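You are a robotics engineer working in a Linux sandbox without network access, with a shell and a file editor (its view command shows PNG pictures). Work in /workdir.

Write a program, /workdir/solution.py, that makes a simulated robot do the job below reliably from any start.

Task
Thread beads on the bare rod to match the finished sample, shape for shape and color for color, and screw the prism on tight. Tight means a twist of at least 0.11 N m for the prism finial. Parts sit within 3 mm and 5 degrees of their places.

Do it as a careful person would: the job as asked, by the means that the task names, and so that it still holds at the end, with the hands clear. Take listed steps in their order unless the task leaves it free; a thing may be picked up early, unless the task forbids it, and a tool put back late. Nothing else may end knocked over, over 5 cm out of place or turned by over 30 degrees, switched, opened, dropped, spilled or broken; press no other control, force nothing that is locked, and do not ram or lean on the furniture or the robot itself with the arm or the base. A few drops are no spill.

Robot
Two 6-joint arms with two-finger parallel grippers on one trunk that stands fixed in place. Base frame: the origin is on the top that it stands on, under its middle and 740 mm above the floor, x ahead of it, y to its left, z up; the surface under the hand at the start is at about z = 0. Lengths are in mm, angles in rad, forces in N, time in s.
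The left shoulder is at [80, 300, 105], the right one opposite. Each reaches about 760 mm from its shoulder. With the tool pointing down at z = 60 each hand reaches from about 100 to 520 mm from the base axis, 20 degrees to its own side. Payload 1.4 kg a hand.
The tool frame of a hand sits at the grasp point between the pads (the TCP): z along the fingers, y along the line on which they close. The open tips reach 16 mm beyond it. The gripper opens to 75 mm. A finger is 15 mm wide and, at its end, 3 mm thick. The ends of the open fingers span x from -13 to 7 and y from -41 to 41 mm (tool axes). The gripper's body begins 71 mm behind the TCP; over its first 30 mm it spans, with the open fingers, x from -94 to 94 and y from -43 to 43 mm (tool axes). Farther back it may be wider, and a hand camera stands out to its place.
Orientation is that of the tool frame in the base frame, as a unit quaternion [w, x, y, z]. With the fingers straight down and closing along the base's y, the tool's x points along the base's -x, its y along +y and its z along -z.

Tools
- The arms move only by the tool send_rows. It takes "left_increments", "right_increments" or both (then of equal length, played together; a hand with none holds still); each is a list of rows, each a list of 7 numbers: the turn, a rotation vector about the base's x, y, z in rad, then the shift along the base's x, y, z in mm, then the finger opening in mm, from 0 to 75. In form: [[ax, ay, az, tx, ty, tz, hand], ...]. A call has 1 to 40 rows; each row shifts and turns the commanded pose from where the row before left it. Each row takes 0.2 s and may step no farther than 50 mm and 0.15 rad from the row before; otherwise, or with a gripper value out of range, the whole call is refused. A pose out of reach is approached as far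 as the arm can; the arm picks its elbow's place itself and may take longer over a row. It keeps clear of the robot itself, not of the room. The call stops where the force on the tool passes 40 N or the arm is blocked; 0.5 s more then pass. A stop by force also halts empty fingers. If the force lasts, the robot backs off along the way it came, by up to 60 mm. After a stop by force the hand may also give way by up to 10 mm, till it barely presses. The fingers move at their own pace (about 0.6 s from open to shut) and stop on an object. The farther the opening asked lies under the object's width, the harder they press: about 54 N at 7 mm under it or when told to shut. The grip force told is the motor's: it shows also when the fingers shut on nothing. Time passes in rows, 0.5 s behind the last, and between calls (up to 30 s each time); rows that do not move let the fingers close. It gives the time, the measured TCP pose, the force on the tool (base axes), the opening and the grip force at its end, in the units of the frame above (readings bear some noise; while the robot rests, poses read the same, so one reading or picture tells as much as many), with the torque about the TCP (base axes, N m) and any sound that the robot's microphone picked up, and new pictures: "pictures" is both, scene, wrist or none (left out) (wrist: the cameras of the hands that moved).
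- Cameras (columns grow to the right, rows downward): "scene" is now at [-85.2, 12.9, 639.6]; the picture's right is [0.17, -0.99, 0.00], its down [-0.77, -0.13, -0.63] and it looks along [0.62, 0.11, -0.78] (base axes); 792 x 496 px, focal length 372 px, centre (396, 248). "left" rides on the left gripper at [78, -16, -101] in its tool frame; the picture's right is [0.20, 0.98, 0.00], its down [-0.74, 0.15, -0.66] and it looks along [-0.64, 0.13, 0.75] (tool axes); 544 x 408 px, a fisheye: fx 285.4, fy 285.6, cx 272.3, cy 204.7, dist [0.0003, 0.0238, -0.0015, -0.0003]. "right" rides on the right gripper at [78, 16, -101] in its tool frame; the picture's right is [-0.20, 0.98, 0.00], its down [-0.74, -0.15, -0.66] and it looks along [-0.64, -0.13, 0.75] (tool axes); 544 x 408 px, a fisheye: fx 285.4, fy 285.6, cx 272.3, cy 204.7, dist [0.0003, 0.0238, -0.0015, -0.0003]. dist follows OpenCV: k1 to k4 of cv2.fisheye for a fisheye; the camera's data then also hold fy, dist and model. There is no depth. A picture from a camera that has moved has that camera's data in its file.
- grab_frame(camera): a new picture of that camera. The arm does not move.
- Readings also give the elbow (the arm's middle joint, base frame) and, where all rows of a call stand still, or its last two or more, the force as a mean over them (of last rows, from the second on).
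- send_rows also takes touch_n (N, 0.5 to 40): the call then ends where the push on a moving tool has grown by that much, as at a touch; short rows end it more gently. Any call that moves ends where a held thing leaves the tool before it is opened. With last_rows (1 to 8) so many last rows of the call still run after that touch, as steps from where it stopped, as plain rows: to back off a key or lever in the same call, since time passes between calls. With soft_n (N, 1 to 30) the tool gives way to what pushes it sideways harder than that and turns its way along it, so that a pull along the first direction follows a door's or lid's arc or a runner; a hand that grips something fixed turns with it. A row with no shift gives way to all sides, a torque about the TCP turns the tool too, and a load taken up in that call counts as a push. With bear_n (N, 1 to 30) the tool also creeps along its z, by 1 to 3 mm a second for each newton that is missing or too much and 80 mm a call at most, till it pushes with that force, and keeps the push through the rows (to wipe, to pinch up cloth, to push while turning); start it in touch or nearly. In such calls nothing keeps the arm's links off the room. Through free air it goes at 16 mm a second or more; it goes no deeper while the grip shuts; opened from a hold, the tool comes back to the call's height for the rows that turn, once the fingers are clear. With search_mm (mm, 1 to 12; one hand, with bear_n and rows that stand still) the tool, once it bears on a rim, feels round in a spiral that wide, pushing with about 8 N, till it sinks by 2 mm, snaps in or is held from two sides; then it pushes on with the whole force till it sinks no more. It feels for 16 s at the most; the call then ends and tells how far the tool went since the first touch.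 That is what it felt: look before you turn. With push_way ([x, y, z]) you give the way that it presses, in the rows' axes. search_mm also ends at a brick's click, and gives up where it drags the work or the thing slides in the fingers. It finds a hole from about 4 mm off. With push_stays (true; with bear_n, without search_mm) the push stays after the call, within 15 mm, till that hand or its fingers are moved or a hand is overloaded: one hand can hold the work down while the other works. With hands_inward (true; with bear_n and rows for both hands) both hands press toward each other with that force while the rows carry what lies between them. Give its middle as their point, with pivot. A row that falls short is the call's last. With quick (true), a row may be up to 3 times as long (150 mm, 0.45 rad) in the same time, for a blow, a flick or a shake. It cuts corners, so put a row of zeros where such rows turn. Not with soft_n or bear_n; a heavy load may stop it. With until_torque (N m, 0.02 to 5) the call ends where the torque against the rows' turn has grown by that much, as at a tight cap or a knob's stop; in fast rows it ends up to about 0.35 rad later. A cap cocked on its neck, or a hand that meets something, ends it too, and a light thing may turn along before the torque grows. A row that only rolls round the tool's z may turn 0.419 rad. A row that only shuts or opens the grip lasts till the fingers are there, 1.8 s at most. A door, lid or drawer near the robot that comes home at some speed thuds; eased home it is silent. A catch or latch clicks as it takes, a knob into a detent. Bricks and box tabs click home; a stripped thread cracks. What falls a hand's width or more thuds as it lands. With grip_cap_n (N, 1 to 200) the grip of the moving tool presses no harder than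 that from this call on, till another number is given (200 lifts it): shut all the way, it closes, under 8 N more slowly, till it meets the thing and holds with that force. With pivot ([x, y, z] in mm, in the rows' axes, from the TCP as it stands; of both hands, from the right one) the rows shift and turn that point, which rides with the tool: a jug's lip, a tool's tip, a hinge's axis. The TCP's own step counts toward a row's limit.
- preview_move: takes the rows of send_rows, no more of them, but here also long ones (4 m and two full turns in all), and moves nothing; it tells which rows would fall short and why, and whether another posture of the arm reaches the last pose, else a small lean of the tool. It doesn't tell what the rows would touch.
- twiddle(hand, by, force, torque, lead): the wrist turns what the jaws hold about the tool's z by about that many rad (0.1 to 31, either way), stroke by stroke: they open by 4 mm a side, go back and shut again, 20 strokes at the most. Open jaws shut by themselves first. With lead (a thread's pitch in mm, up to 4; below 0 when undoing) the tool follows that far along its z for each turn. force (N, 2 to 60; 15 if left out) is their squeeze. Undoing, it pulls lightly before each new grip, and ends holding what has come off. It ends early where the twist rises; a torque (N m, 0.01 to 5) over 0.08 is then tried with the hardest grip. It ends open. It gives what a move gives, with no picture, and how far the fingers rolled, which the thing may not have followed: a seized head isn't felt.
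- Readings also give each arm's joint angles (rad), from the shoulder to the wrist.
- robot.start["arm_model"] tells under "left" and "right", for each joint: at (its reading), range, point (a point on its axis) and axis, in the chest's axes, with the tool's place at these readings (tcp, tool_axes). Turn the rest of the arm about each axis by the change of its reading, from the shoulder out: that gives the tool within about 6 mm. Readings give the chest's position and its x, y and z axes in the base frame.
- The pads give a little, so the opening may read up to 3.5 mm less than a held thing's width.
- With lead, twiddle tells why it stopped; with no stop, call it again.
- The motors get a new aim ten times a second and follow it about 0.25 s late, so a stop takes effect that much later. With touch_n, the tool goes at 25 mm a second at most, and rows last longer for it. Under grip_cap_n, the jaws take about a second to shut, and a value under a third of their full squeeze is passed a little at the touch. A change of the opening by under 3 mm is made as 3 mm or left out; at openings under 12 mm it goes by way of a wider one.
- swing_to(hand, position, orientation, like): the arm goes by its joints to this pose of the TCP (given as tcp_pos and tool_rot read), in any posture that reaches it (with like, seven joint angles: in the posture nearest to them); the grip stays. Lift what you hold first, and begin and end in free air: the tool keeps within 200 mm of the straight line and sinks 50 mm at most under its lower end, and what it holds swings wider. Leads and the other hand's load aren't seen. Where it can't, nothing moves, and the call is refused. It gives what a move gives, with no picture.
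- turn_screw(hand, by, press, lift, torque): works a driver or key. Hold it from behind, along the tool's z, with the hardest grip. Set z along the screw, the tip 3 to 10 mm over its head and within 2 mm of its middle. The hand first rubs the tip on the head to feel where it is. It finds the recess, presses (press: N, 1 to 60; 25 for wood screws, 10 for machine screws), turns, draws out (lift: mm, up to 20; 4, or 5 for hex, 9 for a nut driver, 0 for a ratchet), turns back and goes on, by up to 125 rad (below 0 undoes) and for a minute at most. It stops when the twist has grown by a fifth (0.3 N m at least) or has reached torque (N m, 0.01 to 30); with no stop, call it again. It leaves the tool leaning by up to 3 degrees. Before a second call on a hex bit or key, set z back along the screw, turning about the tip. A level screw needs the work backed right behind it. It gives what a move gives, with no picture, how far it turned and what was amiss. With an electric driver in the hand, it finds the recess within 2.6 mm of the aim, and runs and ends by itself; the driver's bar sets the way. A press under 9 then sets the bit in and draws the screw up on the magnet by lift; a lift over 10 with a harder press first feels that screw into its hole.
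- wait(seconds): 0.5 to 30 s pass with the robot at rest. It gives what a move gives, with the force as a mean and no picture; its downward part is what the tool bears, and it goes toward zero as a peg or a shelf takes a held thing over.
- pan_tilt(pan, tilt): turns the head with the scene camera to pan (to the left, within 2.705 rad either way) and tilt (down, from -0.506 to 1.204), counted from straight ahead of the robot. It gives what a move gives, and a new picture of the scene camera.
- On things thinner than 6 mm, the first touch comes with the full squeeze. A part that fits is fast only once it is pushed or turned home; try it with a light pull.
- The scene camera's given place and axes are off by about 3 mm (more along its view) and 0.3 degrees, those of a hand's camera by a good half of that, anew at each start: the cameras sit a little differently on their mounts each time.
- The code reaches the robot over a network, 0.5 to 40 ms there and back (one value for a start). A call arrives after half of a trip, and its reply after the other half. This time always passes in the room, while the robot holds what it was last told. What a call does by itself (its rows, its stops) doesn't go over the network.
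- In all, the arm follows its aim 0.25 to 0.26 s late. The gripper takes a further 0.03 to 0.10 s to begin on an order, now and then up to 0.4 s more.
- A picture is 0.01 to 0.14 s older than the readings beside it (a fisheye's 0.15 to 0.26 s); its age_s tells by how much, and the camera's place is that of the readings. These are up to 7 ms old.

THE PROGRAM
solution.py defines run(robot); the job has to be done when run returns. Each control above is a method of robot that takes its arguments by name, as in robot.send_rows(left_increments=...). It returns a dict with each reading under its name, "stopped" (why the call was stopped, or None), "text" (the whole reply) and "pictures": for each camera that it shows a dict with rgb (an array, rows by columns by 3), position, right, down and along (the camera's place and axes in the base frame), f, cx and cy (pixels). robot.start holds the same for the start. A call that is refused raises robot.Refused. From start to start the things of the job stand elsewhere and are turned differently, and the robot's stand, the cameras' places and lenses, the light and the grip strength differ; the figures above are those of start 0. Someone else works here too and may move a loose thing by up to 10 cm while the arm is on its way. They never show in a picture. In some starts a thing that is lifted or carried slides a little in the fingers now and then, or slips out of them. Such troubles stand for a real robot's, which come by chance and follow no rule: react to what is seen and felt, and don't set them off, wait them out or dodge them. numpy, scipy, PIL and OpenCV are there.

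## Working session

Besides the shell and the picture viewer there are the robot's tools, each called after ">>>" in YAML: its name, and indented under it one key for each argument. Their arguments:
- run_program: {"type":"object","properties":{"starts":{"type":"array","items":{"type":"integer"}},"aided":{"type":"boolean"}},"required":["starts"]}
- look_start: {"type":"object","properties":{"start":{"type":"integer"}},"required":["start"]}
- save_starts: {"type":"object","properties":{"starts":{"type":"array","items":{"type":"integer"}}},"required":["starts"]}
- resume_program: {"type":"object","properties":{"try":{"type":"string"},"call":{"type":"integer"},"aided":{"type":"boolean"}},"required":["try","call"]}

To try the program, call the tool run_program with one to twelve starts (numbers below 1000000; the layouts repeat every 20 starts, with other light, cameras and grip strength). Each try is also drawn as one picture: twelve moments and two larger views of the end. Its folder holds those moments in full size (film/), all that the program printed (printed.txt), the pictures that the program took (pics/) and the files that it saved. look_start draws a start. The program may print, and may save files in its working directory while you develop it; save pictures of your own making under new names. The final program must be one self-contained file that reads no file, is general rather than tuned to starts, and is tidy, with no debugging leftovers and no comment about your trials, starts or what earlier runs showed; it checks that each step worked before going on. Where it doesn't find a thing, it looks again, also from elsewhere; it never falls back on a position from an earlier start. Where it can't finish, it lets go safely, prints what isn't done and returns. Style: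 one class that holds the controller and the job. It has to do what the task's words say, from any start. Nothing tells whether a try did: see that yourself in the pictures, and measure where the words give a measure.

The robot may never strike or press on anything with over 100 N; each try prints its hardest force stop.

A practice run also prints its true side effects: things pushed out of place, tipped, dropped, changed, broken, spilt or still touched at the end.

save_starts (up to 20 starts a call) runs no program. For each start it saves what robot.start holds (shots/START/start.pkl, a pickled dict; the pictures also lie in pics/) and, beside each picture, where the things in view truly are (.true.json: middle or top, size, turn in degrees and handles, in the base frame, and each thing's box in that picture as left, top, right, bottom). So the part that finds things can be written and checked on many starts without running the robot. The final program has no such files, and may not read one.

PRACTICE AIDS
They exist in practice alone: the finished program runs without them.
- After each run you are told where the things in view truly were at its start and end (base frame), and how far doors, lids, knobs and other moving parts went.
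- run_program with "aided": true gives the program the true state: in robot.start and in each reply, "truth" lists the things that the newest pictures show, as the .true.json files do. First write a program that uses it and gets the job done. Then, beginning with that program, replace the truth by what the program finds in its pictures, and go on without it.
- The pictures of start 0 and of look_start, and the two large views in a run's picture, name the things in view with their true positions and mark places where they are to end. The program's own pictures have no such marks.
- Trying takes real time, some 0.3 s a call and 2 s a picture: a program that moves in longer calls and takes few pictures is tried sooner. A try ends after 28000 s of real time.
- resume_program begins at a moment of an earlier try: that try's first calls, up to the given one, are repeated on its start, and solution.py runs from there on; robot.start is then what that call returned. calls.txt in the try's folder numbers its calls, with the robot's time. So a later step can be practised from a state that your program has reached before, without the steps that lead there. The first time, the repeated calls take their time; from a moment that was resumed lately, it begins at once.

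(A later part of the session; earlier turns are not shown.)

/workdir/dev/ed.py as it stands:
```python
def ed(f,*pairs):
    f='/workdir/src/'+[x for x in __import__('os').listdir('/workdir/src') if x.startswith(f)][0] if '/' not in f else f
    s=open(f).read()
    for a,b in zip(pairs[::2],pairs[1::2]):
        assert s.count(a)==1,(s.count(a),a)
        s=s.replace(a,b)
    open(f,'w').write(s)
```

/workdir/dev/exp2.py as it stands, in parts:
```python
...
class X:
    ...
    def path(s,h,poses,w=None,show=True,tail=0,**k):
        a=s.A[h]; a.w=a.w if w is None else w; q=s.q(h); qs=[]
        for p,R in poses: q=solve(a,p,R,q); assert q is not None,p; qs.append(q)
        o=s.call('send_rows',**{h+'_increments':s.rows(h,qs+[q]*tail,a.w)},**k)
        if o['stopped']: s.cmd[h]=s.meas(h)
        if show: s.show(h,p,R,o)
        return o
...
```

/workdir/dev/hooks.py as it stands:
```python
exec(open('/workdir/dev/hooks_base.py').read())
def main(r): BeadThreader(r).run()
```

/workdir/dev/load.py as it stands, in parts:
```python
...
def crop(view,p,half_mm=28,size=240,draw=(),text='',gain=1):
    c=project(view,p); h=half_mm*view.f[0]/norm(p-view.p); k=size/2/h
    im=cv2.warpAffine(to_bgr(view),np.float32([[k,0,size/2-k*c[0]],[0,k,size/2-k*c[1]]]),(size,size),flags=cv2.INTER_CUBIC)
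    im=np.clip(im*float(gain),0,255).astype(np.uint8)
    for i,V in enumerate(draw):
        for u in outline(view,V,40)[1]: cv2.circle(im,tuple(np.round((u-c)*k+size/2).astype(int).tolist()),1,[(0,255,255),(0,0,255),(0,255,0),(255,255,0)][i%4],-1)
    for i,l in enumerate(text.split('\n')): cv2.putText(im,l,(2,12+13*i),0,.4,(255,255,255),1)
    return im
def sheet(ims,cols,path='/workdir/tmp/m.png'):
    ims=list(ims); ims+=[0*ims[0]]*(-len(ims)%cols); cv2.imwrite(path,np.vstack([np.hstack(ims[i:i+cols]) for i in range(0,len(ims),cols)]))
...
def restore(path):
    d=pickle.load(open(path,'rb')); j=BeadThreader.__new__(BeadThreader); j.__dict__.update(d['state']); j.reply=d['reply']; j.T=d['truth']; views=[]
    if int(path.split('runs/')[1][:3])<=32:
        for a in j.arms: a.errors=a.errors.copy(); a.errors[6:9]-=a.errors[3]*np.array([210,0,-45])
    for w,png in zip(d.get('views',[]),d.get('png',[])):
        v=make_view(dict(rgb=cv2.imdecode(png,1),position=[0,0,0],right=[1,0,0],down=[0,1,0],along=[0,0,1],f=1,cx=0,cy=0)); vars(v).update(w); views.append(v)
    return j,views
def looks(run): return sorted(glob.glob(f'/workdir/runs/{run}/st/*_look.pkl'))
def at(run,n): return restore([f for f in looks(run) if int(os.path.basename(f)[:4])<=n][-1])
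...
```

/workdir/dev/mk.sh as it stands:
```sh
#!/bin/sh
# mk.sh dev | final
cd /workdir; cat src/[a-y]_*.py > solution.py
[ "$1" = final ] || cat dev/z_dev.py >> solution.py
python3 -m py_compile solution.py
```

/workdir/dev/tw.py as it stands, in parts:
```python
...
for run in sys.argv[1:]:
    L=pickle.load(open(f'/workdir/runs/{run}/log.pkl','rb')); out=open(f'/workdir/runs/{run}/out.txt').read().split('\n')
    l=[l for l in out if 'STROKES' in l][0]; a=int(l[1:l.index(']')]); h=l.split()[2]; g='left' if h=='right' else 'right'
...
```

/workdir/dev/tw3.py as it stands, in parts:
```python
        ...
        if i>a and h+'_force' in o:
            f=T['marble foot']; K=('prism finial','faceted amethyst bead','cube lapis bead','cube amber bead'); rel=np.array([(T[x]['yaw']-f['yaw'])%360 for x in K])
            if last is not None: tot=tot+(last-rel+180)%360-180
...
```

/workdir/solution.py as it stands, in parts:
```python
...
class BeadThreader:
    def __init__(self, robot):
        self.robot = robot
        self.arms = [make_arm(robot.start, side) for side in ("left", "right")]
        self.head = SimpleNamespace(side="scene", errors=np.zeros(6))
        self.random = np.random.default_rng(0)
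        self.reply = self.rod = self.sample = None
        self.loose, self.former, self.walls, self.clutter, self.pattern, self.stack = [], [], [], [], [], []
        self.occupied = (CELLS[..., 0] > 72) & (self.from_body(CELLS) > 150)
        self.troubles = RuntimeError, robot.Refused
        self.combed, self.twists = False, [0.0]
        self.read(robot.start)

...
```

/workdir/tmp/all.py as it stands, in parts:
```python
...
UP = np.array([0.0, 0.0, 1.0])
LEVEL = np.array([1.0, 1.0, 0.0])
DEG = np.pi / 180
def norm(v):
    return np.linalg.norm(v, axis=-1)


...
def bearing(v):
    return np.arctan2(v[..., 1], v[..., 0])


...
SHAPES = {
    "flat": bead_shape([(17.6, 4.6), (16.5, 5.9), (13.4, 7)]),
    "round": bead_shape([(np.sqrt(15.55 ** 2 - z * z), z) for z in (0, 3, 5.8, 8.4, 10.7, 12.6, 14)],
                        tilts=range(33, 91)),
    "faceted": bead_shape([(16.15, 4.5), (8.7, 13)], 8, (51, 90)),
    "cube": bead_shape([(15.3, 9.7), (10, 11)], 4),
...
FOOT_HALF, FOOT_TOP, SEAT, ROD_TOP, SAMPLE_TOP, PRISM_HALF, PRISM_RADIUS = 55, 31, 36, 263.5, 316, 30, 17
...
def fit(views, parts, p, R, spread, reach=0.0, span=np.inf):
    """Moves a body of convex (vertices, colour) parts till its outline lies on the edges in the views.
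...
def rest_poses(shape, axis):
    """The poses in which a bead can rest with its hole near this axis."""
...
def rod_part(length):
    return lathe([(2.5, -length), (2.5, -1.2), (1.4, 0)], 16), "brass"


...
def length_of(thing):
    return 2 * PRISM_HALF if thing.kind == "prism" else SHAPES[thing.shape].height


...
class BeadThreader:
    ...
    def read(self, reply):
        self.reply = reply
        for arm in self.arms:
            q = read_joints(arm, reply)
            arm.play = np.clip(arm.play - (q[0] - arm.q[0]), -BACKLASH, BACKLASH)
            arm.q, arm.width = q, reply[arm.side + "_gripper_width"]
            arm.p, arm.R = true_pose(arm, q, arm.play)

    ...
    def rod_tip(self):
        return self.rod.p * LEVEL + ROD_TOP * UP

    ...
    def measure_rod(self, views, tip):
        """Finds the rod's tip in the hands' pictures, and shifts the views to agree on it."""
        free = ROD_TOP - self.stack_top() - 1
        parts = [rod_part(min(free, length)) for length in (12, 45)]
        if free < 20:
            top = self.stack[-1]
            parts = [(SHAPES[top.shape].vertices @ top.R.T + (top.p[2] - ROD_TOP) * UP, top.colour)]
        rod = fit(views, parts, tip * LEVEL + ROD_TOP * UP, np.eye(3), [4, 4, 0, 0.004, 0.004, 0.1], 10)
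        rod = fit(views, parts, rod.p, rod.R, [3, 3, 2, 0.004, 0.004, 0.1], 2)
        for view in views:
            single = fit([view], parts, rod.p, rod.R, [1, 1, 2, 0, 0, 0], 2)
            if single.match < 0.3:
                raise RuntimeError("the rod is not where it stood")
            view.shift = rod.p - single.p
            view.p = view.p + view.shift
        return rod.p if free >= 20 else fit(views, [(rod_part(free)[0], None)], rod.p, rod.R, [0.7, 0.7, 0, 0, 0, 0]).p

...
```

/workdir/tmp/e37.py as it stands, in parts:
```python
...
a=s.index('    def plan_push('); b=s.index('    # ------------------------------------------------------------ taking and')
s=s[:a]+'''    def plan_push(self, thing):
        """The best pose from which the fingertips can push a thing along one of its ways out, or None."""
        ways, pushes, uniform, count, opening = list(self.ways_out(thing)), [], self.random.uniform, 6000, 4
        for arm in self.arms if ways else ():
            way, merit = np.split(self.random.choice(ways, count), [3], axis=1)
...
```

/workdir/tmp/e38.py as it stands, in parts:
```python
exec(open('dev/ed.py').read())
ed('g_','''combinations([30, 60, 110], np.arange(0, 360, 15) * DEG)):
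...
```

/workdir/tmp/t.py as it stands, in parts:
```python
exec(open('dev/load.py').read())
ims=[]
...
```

View /workdir/tmp/m.png

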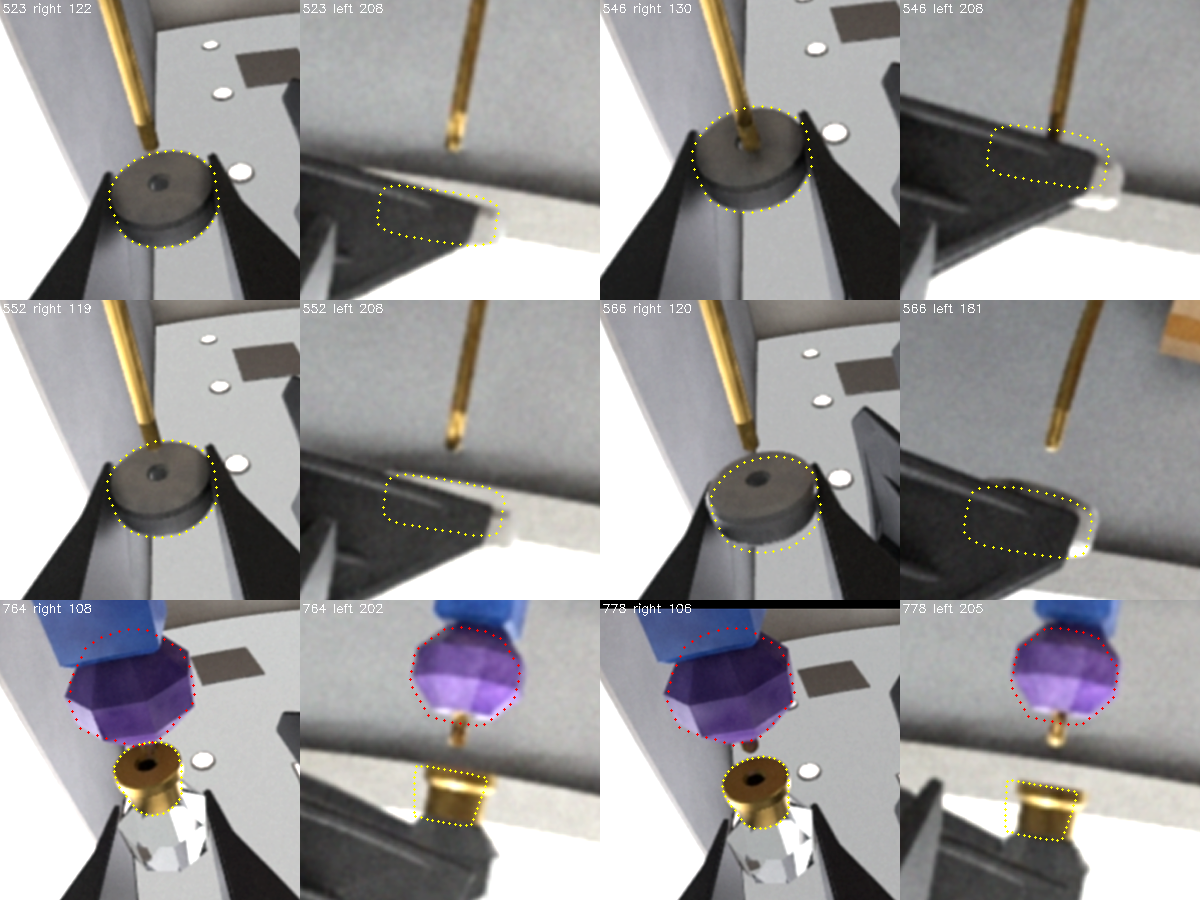

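```bash
cd /workdir && cat > tmp/t2.py <<'EOF'
import glob,re,collections
C=collections.defaultdict(list)
for f in sorted(glob.glob('runs/03[49]_*/out.txt')):
    name=None;n=0
    for l in open(f):
        m=re.search(r'APPROACH (the .*?) \[',l)
        if m: name=m[1]
        if 'ENTER' in l: n+=1
        if 'MOUNTED' in l: C[name].append(n); n=0
for k,v in C.items(): print(k,len(v),collections.Counter(v))
EOF
python3 tmp/t2.py
cat > tmp/t3.py <<'EOF'
exec(open('dev/load.py').read())
for run in sorted(glob.glob('runs/03[49]_*')):
    run=run[5:]
    out=open(f'runs/{run}/out.txt').read().split('\n')
    m=[int(l[1:l.index(']')]) for l in out if 'MOUNTED' in l]
    if len(m)<11: continue
    for f in looks(run):
        n=int(os.path.basename(f)[:4])
        if not m[9]<n<m[10]: continue
        j,V=restore(f)
        if len(V)<2: continue
        top=j.stack[-1]; res=[]
        for Rs in ([top.R],rest_poses(top.shape,UP)):
            parts=[(SHAPES[top.shape].vertices+(top.p[2]-ROD_TOP)*UP,top.colour)]
            rod=max((fit(V,parts,j.rod_tip(),R,[4,4,0,.004,.004,.1],10) for R in Rs),key=lambda r:r.score)
            rod=fit(V,parts,rod.p,rod.R,[3,3,2,.004,.004,.1],2)
            res.append((np.array([fit([v],parts,rod.p,rod.R,[1,1,2,0,0,0],2).match for v in V]),round(bearing(rod.R[:,0])/DEG%45)))
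        print(run,n,*res,j.T['faceted amethyst bead'][0]['yaw']%45)
EOF
python3 tmp/t3.py
```

```text
the flat black bead 24 Counter({1: 23, 2: 1})
the round violet bead 24 Counter({1: 24})
the flat white bead 47 Counter({1: 46, 3: 1})
the faceted blue bead 24 Counter({1: 24})
the cube amber bead 24 Counter({1: 24})
the barrel green bead 23 Counter({1: 23})
the round pink bead 23 Counter({1: 23})
the cube blue bead 23 Counter({1: 23})
the faceted violet bead 23 Counter({1: 23})
the prism 23 Counter({1: 22, 2: 1})
034_start102 633 (array([0.64, 0.49]), 14) (array([0.64, 0.49]), 14) 18.0
034_start102 655 (array([0.45, 0.36]), 32) (array([0.45, 0.37]), 31) 18.0
034_start107 635 (array([0.66, 0.58]), 28) (array([0.66, 0.58]), 28) 30.0
034_start107 653 (array([0.74, 0.55]), 29) (array([0.74, 0.55]), 29) 30.0
034_start45 598 (array([0.64, 0.61]), 43) (array([0.64, 0.61]), 41) 44.0
034_start45 620 (array([0.61, 0.57]), 43) (array([0.61, 0.55]), 0) 44.0
034_start50 758 (array([0.43, 0.62]), 39) (array([0.35, 0.63]), 40) 33.0
034_start50 779 (array([0.34, 0.57]), 36) (array([0.34, 0.53]), 42) 33.0
034_start52 623 (array([0.73, 0.55]), 25) (array([0.72, 0.55]), 25) 23.0
034_start52 642 (array([0.73, 0.5 ]), 23) (array([0.73, 0.5 ]), 23) 23.0
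034_start53 629 (array([0.61, 0.63]), 21) (array([0.62, 0.63]), 21) 20.0
034_start53 649 (array([0.69, 0.53]), 20) (array([0.69, 0.54]), 20) 20.0
034_start54 596 (array([0.62, 0.64]), 29) (array([0.62, 0.64]), 29) 28.0
034_start54 618 (array([0.64, 0.64]), 28) (array([0.64, 0.64]), 28) 28.0
034_start59 649 (array([0.85, 0.68]), 16) (array([0.75, 0.53]), 35) 14.0
034_start59 668 (array([0.63, 0.54]), 15) (array([0.44, 0.42]), 41) 14.0
034_start66 653 (array([0.64, 0.58]), 14) (array([0.64, 0.59]), 14) 18.0
034_start66 674 (array([0.7, 0.5]), 10) (array([0.7, 0.5]), 10) 18.0
034_start82 625 (array([0.64, 0.56]), 16) (array([0.64, 0.56]), 16) 18.0
034_start82 642 (array([0.55, 0.57]), 19) (array([0.55, 0.58]), 19) 19.0
034_start87 675 (array([0.64, 0.58]), 29) (array([0.64, 0.58]), 29) 30.0
034_start87 697 (array([0.7 , 0.55]), 28) (array([0.7 , 0.55]), 28) 30.0
039_start120 612 (array([0.7 , 0.52]), 37) (array([0.71, 0.52]), 37) 37.0
039_start120 633 (array([0.71, 0.52]), 38) (array([0.71, 0.52]), 38) 37.0
039_start121 623 (array([0.56, 0.58]), 29) (array([0.49, 0.56]), 24) 27.0
039_start121 643 (array([0.5 , 0.47]), 24) (array([0.47, 0.48]), 21) 27.0
039_start123 618 (array([0.54, 0.58]), 45) (array([0.54, 0.58]), 45) 5.0
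039_start123 640 (array([0.5 , 0.48]), 44) (array([0.5 , 0.48]), 44) 5.0
039_start124 577 (array([0.63, 0.65]), 6) (array([0.63, 0.65]), 5) 7.0
039_start124 598 (array([0.71, 0.57]), 6) (array([0.72, 0.57]), 6) 7.0
039_start128 631 (array([0.76, 0.55]), 24) (array([0.76, 0.55]), 24) 27.0
039_start128 653 (array([0.64, 0.56]), 28) (array([0.64, 0.56]), 28) 27.0
039_start129 657 (array([0.72, 0.66]), 21) (array([0.6 , 0.69]), 35) 22.0
039_start129 678 (array([0.72, 0.58]), 21) (array([0.72, 0.57]), 21) 22.0
039_start130 764 (array([0.29, 0.43]), 19) (array([0.64, 0.51]), 35) 33.0
039_start130 778 (array([0.44, 0.48]), 22) (array([0.68, 0.6 ]), 33) 33.0
039_start130 795 (array([0.46, 0.53]), 25) (array([0.65, 0.61]), 35) 33.0
039_start130 800 (array([0.44, 0.51]), 23) (array([0.67, 0.6 ]), 34) 33.0
039_start130 822 (array([0.6 , 0.54]), 31) (array([0.62, 0.55]), 32) 33.0
039_start131 600 (array([0.67, 0.34]), 19) (array([0.67, 0.34]), 19) 21.0
039_start131 617 (array([0.58, 0.32]), 19) (array([0.58, 0.33]), 19) 21.0
039_start135 587 (array([0.59, 0.58]), 21) (array([0.44, 0.64]), 30) 22.0
039_start135 605 (array([0.51, 0.56]), 25) (array([0.51, 0.56]), 25) 22.0
039_start136 633 (array([0.54, 0.53]), 14) (array([0.52, 0.51]), 17) 14.0
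039_start136 655 (array([0.61, 0.52]), 13) (array([0.61, 0.52]), 14) 14.0
039_start137 687 (array([0.63, 0.42]), 12) (array([0.63, 0.42]), 12) 11.0
039_start137 709 (array([0.62, 0.35]), 18) (array([0.62, 0.35]), 18) 11.0
039_start138 618 (array([0.65, 0.57]), 14) (array([0.65, 0.56]), 14) 15.0
039_start138 639 (array([0.69, 0.57]), 13) (array([0.63, 0.51]), 17) 15.0
```

```bash
cd /workdir && cat > tmp/t3.py <<'EOF'
exec(open('dev/load.py').read())
ims=[]
for run,n in (('039_start131',600),('039_start131',617),('039_start137',709),('034_start102',655),('034_start50',779),('039_start130',764)):
        j,V=at(run,n)
        top=j.stack[-1]
        parts=[(SHAPES[top.shape].vertices+(top.p[2]-ROD_TOP)*UP,top.colour)]
        for span in (np.inf,30):
            rod=fit(V,parts,j.rod_tip(),top.R,[4,4,0,.004,.004,.1],10,span)
            rod=max((fit(V,parts,rod.p,rod.R@R,[3,3,2,.004,.004,.1],2,span) for R in rest_poses(top.shape,UP)),key=lambda r:r.match)
            S=[fit([v],parts,rod.p,rod.R,[1,1,2,0,0,0],2,span) for v in V]
            print(run,n,span,np.array([s.match for s in S]),round(bearing(rod.R[:,0])/DEG%45),j.T['faceted amethyst bead'][0]['yaw']%45,rod.p)
        for v,s in zip(V,S): ims.append(crop(v,j.rod_tip()-10*UP,35,300,draw=[parts[0][0]@s.R.T+s.p],text=f'{run} {n} {s.match:.2f}',gain=1.2))
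sheet(ims,4)
EOF
python3 tmp/t3.py
```

```text
039_start131 600 inf [0.67 0.34] 19 21.0 [303.62  43.97 262.96]
039_start131 600 30 [0.86 0.41] 19 21.0 [303.68  43.93 262.96]
039_start131 617 inf [0.56 0.51] 44 21.0 [304.33  44.86 261.68]
039_start131 617 30 [0.73 0.64] 43 21.0 [304.42  44.82 261.74]
039_start137 709 inf [0.63 0.43] 11 11.0 [468.32 -30.68 263.2 ]
039_start137 709 30 [0.81 0.53] 12 11.0 [468.32 -30.72 263.17]
034_start102 655 inf [0.67 0.47] 2 18.0 [345.83 -15.88 262.17]
034_start102 655 30 [0.86 0.54] 7 18.0 [345.83 -16.14 262.22]
034_start50 779 inf [0.34 0.57] 36 33.0 [326.63 371.04 263.08]
034_start50 779 30 [0.53 0.73] 36 33.0 [326.61 371.05 263.01]
039_start130 764 inf [0.65 0.51] 35 33.0 [323.26 371.49 263.15]
039_start130 764 30 [0.89 0.66] 35 33.0 [323.27 371.17 263.  ]
```

View /workdir/tmp/m.png

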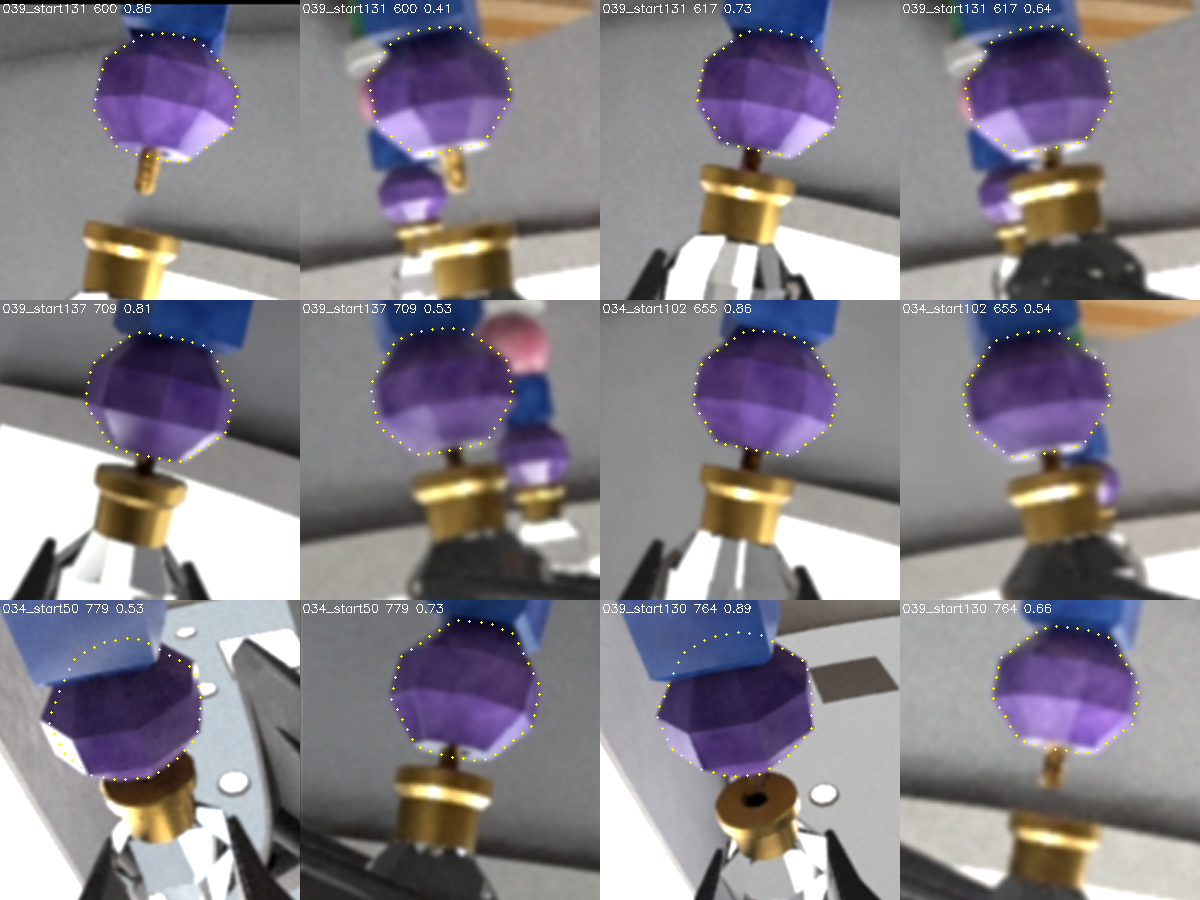

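```bash
cd /workdir && cat > tmp/e39.py <<'EOF'
exec(open('dev/ed.py').read())
ed('g_','''        parts = [rod_part(min(free, length)) for length in (12, 45)]
''','''        parts, span = [rod_part(min(free, length)) for length in (12, 45)], np.inf
''','''top.colour)]
        rod = fit(views, parts, tip * LEVEL + ROD_TOP * UP, np.eye(3), [4, 4, 0, 0.004, 0.004, 0.1], 10)
        rod = fit(views, parts, rod.p, rod.R, [3, 3, 2, 0.004, 0.004, 0.1], 2)
''','''top.colour)]
            span = free + length_of(top) - 4
        rod = fit(views, parts, tip * LEVEL + ROD_TOP * UP, np.eye(3), [4, 4, 0, 0.004, 0.004, 0.1], 10, span)
        rod = fit(views, parts, rod.p, rod.R, [3, 3, 2, 0.004, 0.004, 0.1], 2, span)
''','''[1, 1, 2, 0, 0, 0], 2)''','''[1, 1, 2, 0, 0, 0], 2, span)''')
EOF
python3 tmp/e39.py
cat > tmp/t3.py <<'EOF'
exec(open('dev/load.py').read())
import re
_M, _fit = [], fit
def fit(*a, **k):
    r = _fit(*a, **k); _M.append(round(float(r.match), 2)); return r
for run in sorted(glob.glob('runs/03[49]_*')):
    run=run[5:]
    out=open(f'runs/{run}/out.txt').read().split('\n')
    m=[int(l[1:l.index(']')]) for l in out if 'MOUNTED' in l]
    if len(m)<11: continue
    for f in looks(run):
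        n=int(os.path.basename(f)[:4])
        if not m[9]<n<m[10]: continue
        old=[l for l in out if l.startswith(f'[{n}]   rod')]
        j,V=restore(f)
        if len(V)<2 and not old: continue
        try: p=j.measure_rod(V,j.rod_tip())
        except RuntimeError: print(run,n,'FAIL',_M[-2:]); continue
        o=np.array(old[0].split('[')[2].split(']')[0].split(),float) if old else p
        if min(_M[-1-len(V):-1])<0.5 or norm(p-o)>0.7: print(run,n,p-o,_M[-1-len(V):-1])
EOF
python3 tmp/t3.py
```

```text
034_start52 617 [ 2.02 -3.04 -0.07] [0.87]
034_start54 591 [-1.4   0.03 -0.5 ] [0.98]
034_start59 644 [-0.73 -0.65 -0.05] [0.92]
039_start130 764 [0. 0. 0.] [0.39, 0.49]
039_start131 600 [-0.11  0.11 -0.03] [0.86, 0.41]
039_start131 617 [-0.27  0.35 -0.21] [0.72, 0.42]
039_start137 709 [-0.23  0.21  0.  ] [0.79, 0.44]
```

```bash
cd /workdir && python3 - <<'EOF'
exec(open('dev/ed.py').read())
ed('f_','self.troubles = RuntimeError, robot.Refused','self.troubles = RuntimeError, ValueError, robot.Refused')
EOF
sh dev/mk.sh final; wc solution.py; awk 'length>120' solution.py; python3 -m pyflakes solution.py 2>&1 | head; python3 - <<'EOF'
import ast,re,collections
s=open('/workdir/solution.py').read(); t=ast.parse(s)
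names=[n.name for n in ast.walk(t) if isinstance(n,(ast.FunctionDef,ast.ClassDef))]+[x.id for n in t.body if isinstance(n,ast.Assign) for x in ast.walk(n.targets[0]) if isinstance(x,ast.Name)]
print('unused:',[n for n in names if len(re.findall(r'\b'+n+r'\b',s))<2])
for f in ast.walk(t):
    if isinstance(f,ast.FunctionDef):
        st={n.id for n in ast.walk(f) if isinstance(n,ast.Name) and isinstance(n.ctx,ast.Store)}|{a.arg for a in f.args.args}
        ld={n.id for n in ast.walk(f) if isinstance(n,ast.Name) and isinstance(n.ctx,ast.Load)}
        if st-ld-{'_'}: print(f.name,st-ld)
print([l for l in s.split('\n') if re.search(r'truth|open\(|pickle|print\(|start \d|debug|trial',l)])
print(re.findall(r'\n\n\n\n|[ \t]+\n',s)[:3], s.count('\nclass '))
EOF
grep -n -B3 -A1 '^# -----' solution.py | head -60
```

```text
 1898 11815 96981 solution.py
python3.13: No module named pyflakes
unused: ['__init__']
note {'self'}
over_table {'self'}
measure_load {'self'}
shows_on_rod {'self'}
['                print(f"The sample, from the bottom: {reading}.")', '                print(f"A setback: {reason}.")', '                print(f"A setback: {trouble}.")', '                print(f"The {arm.side} hand is not clear: {trouble}.")', '            print("Done: the beads match the sample and the prism is screwed on tight.")', '            print(f"Stopped, because {trouble}. Not done: {\', \'.join(missing)}.")']
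[] 1
10-from scipy.optimize import linear_sum_assignment
11-from scipy.spatial.transform import Rotation
12-
13:# ---------------------------------------------------------------- geometry
14-
--
76-    return np.stack([np.interp(at, along, column) for column in values.T], -1)
77-
78-
79:# ---------------------------------------------------------------- the arms
80-
--
217-    return q + J @ np.linalg.solve(J.T @ J + 250 ** 2 * np.eye(3), tool_reading(reply, arm.side)[0] - points[6])
218-
219-
220:# ---------------------------------------------------------------- the things and their outlines in pictures
221-
--
374-                           score=np.mean(trust / (1 + (miss / 0.4) ** 2)) - 0.1 * change[6] ** 2)
375-
376-
377:# ---------------------------------------------------------------- keeping clear of things
378-
--
489-    return ((block_gaps(line, room.blocks) < 2) | (ball_gaps(line, room.balls) < 0)).any(-1)
490-
491-
492:# ---------------------------------------------------------------- finding things
493-
--
741-    return beads if abs(height - top) < 5 and min(bead.scores[bead.shape] for bead in beads) > 0.2 else []
742-
743-
744:# ---------------------------------------------------------------- calibration
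745-
--
814-        thing.p = p
815-
816-
817:# ---------------------------------------------------------------- the job
818-
```

View /workdir/runs/039_start130/film.png

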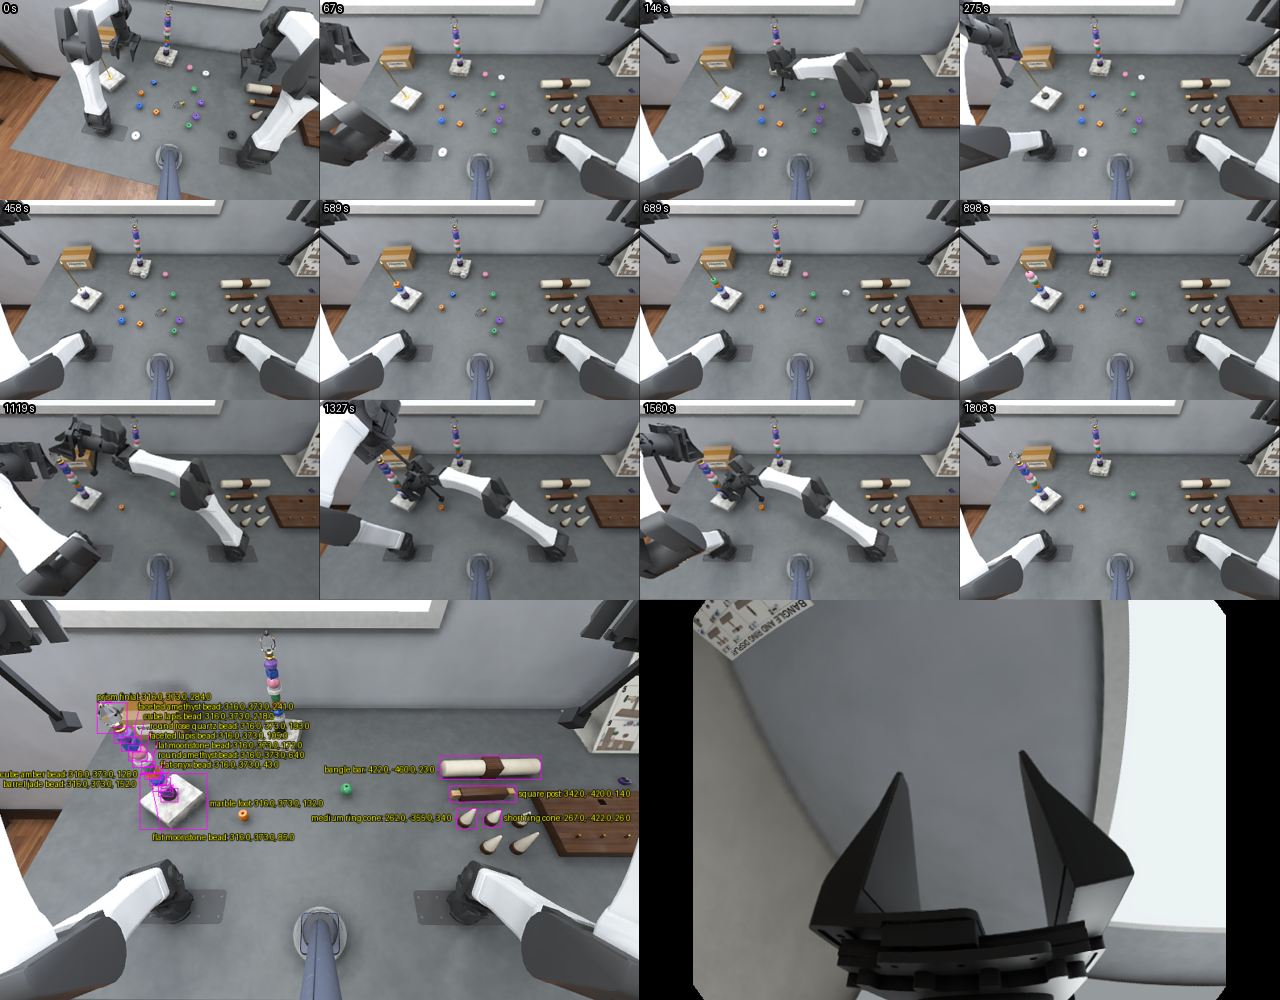

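View /workdir/start0/pics/000_scene.png

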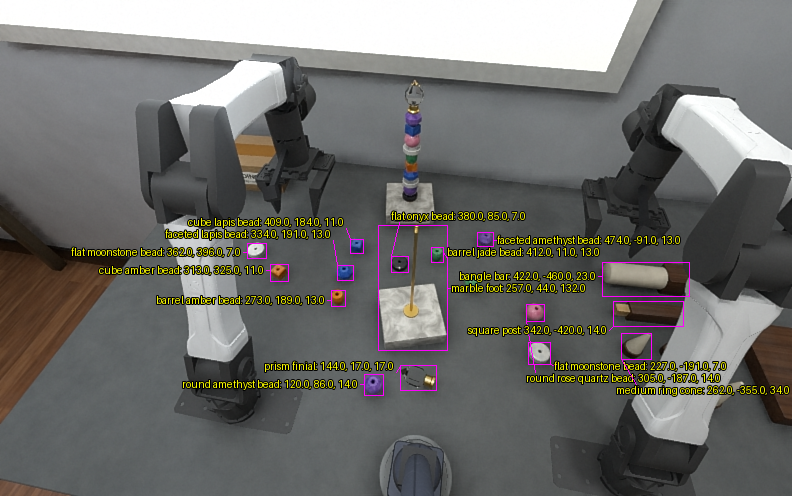

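```bash
cd /workdir && cp -r src src_bak40 && cp solution.py final_v1.py && md5sum solution.py
```

```text
582d58e15e6feb8753f346b8450e4fcd  solution.py
```

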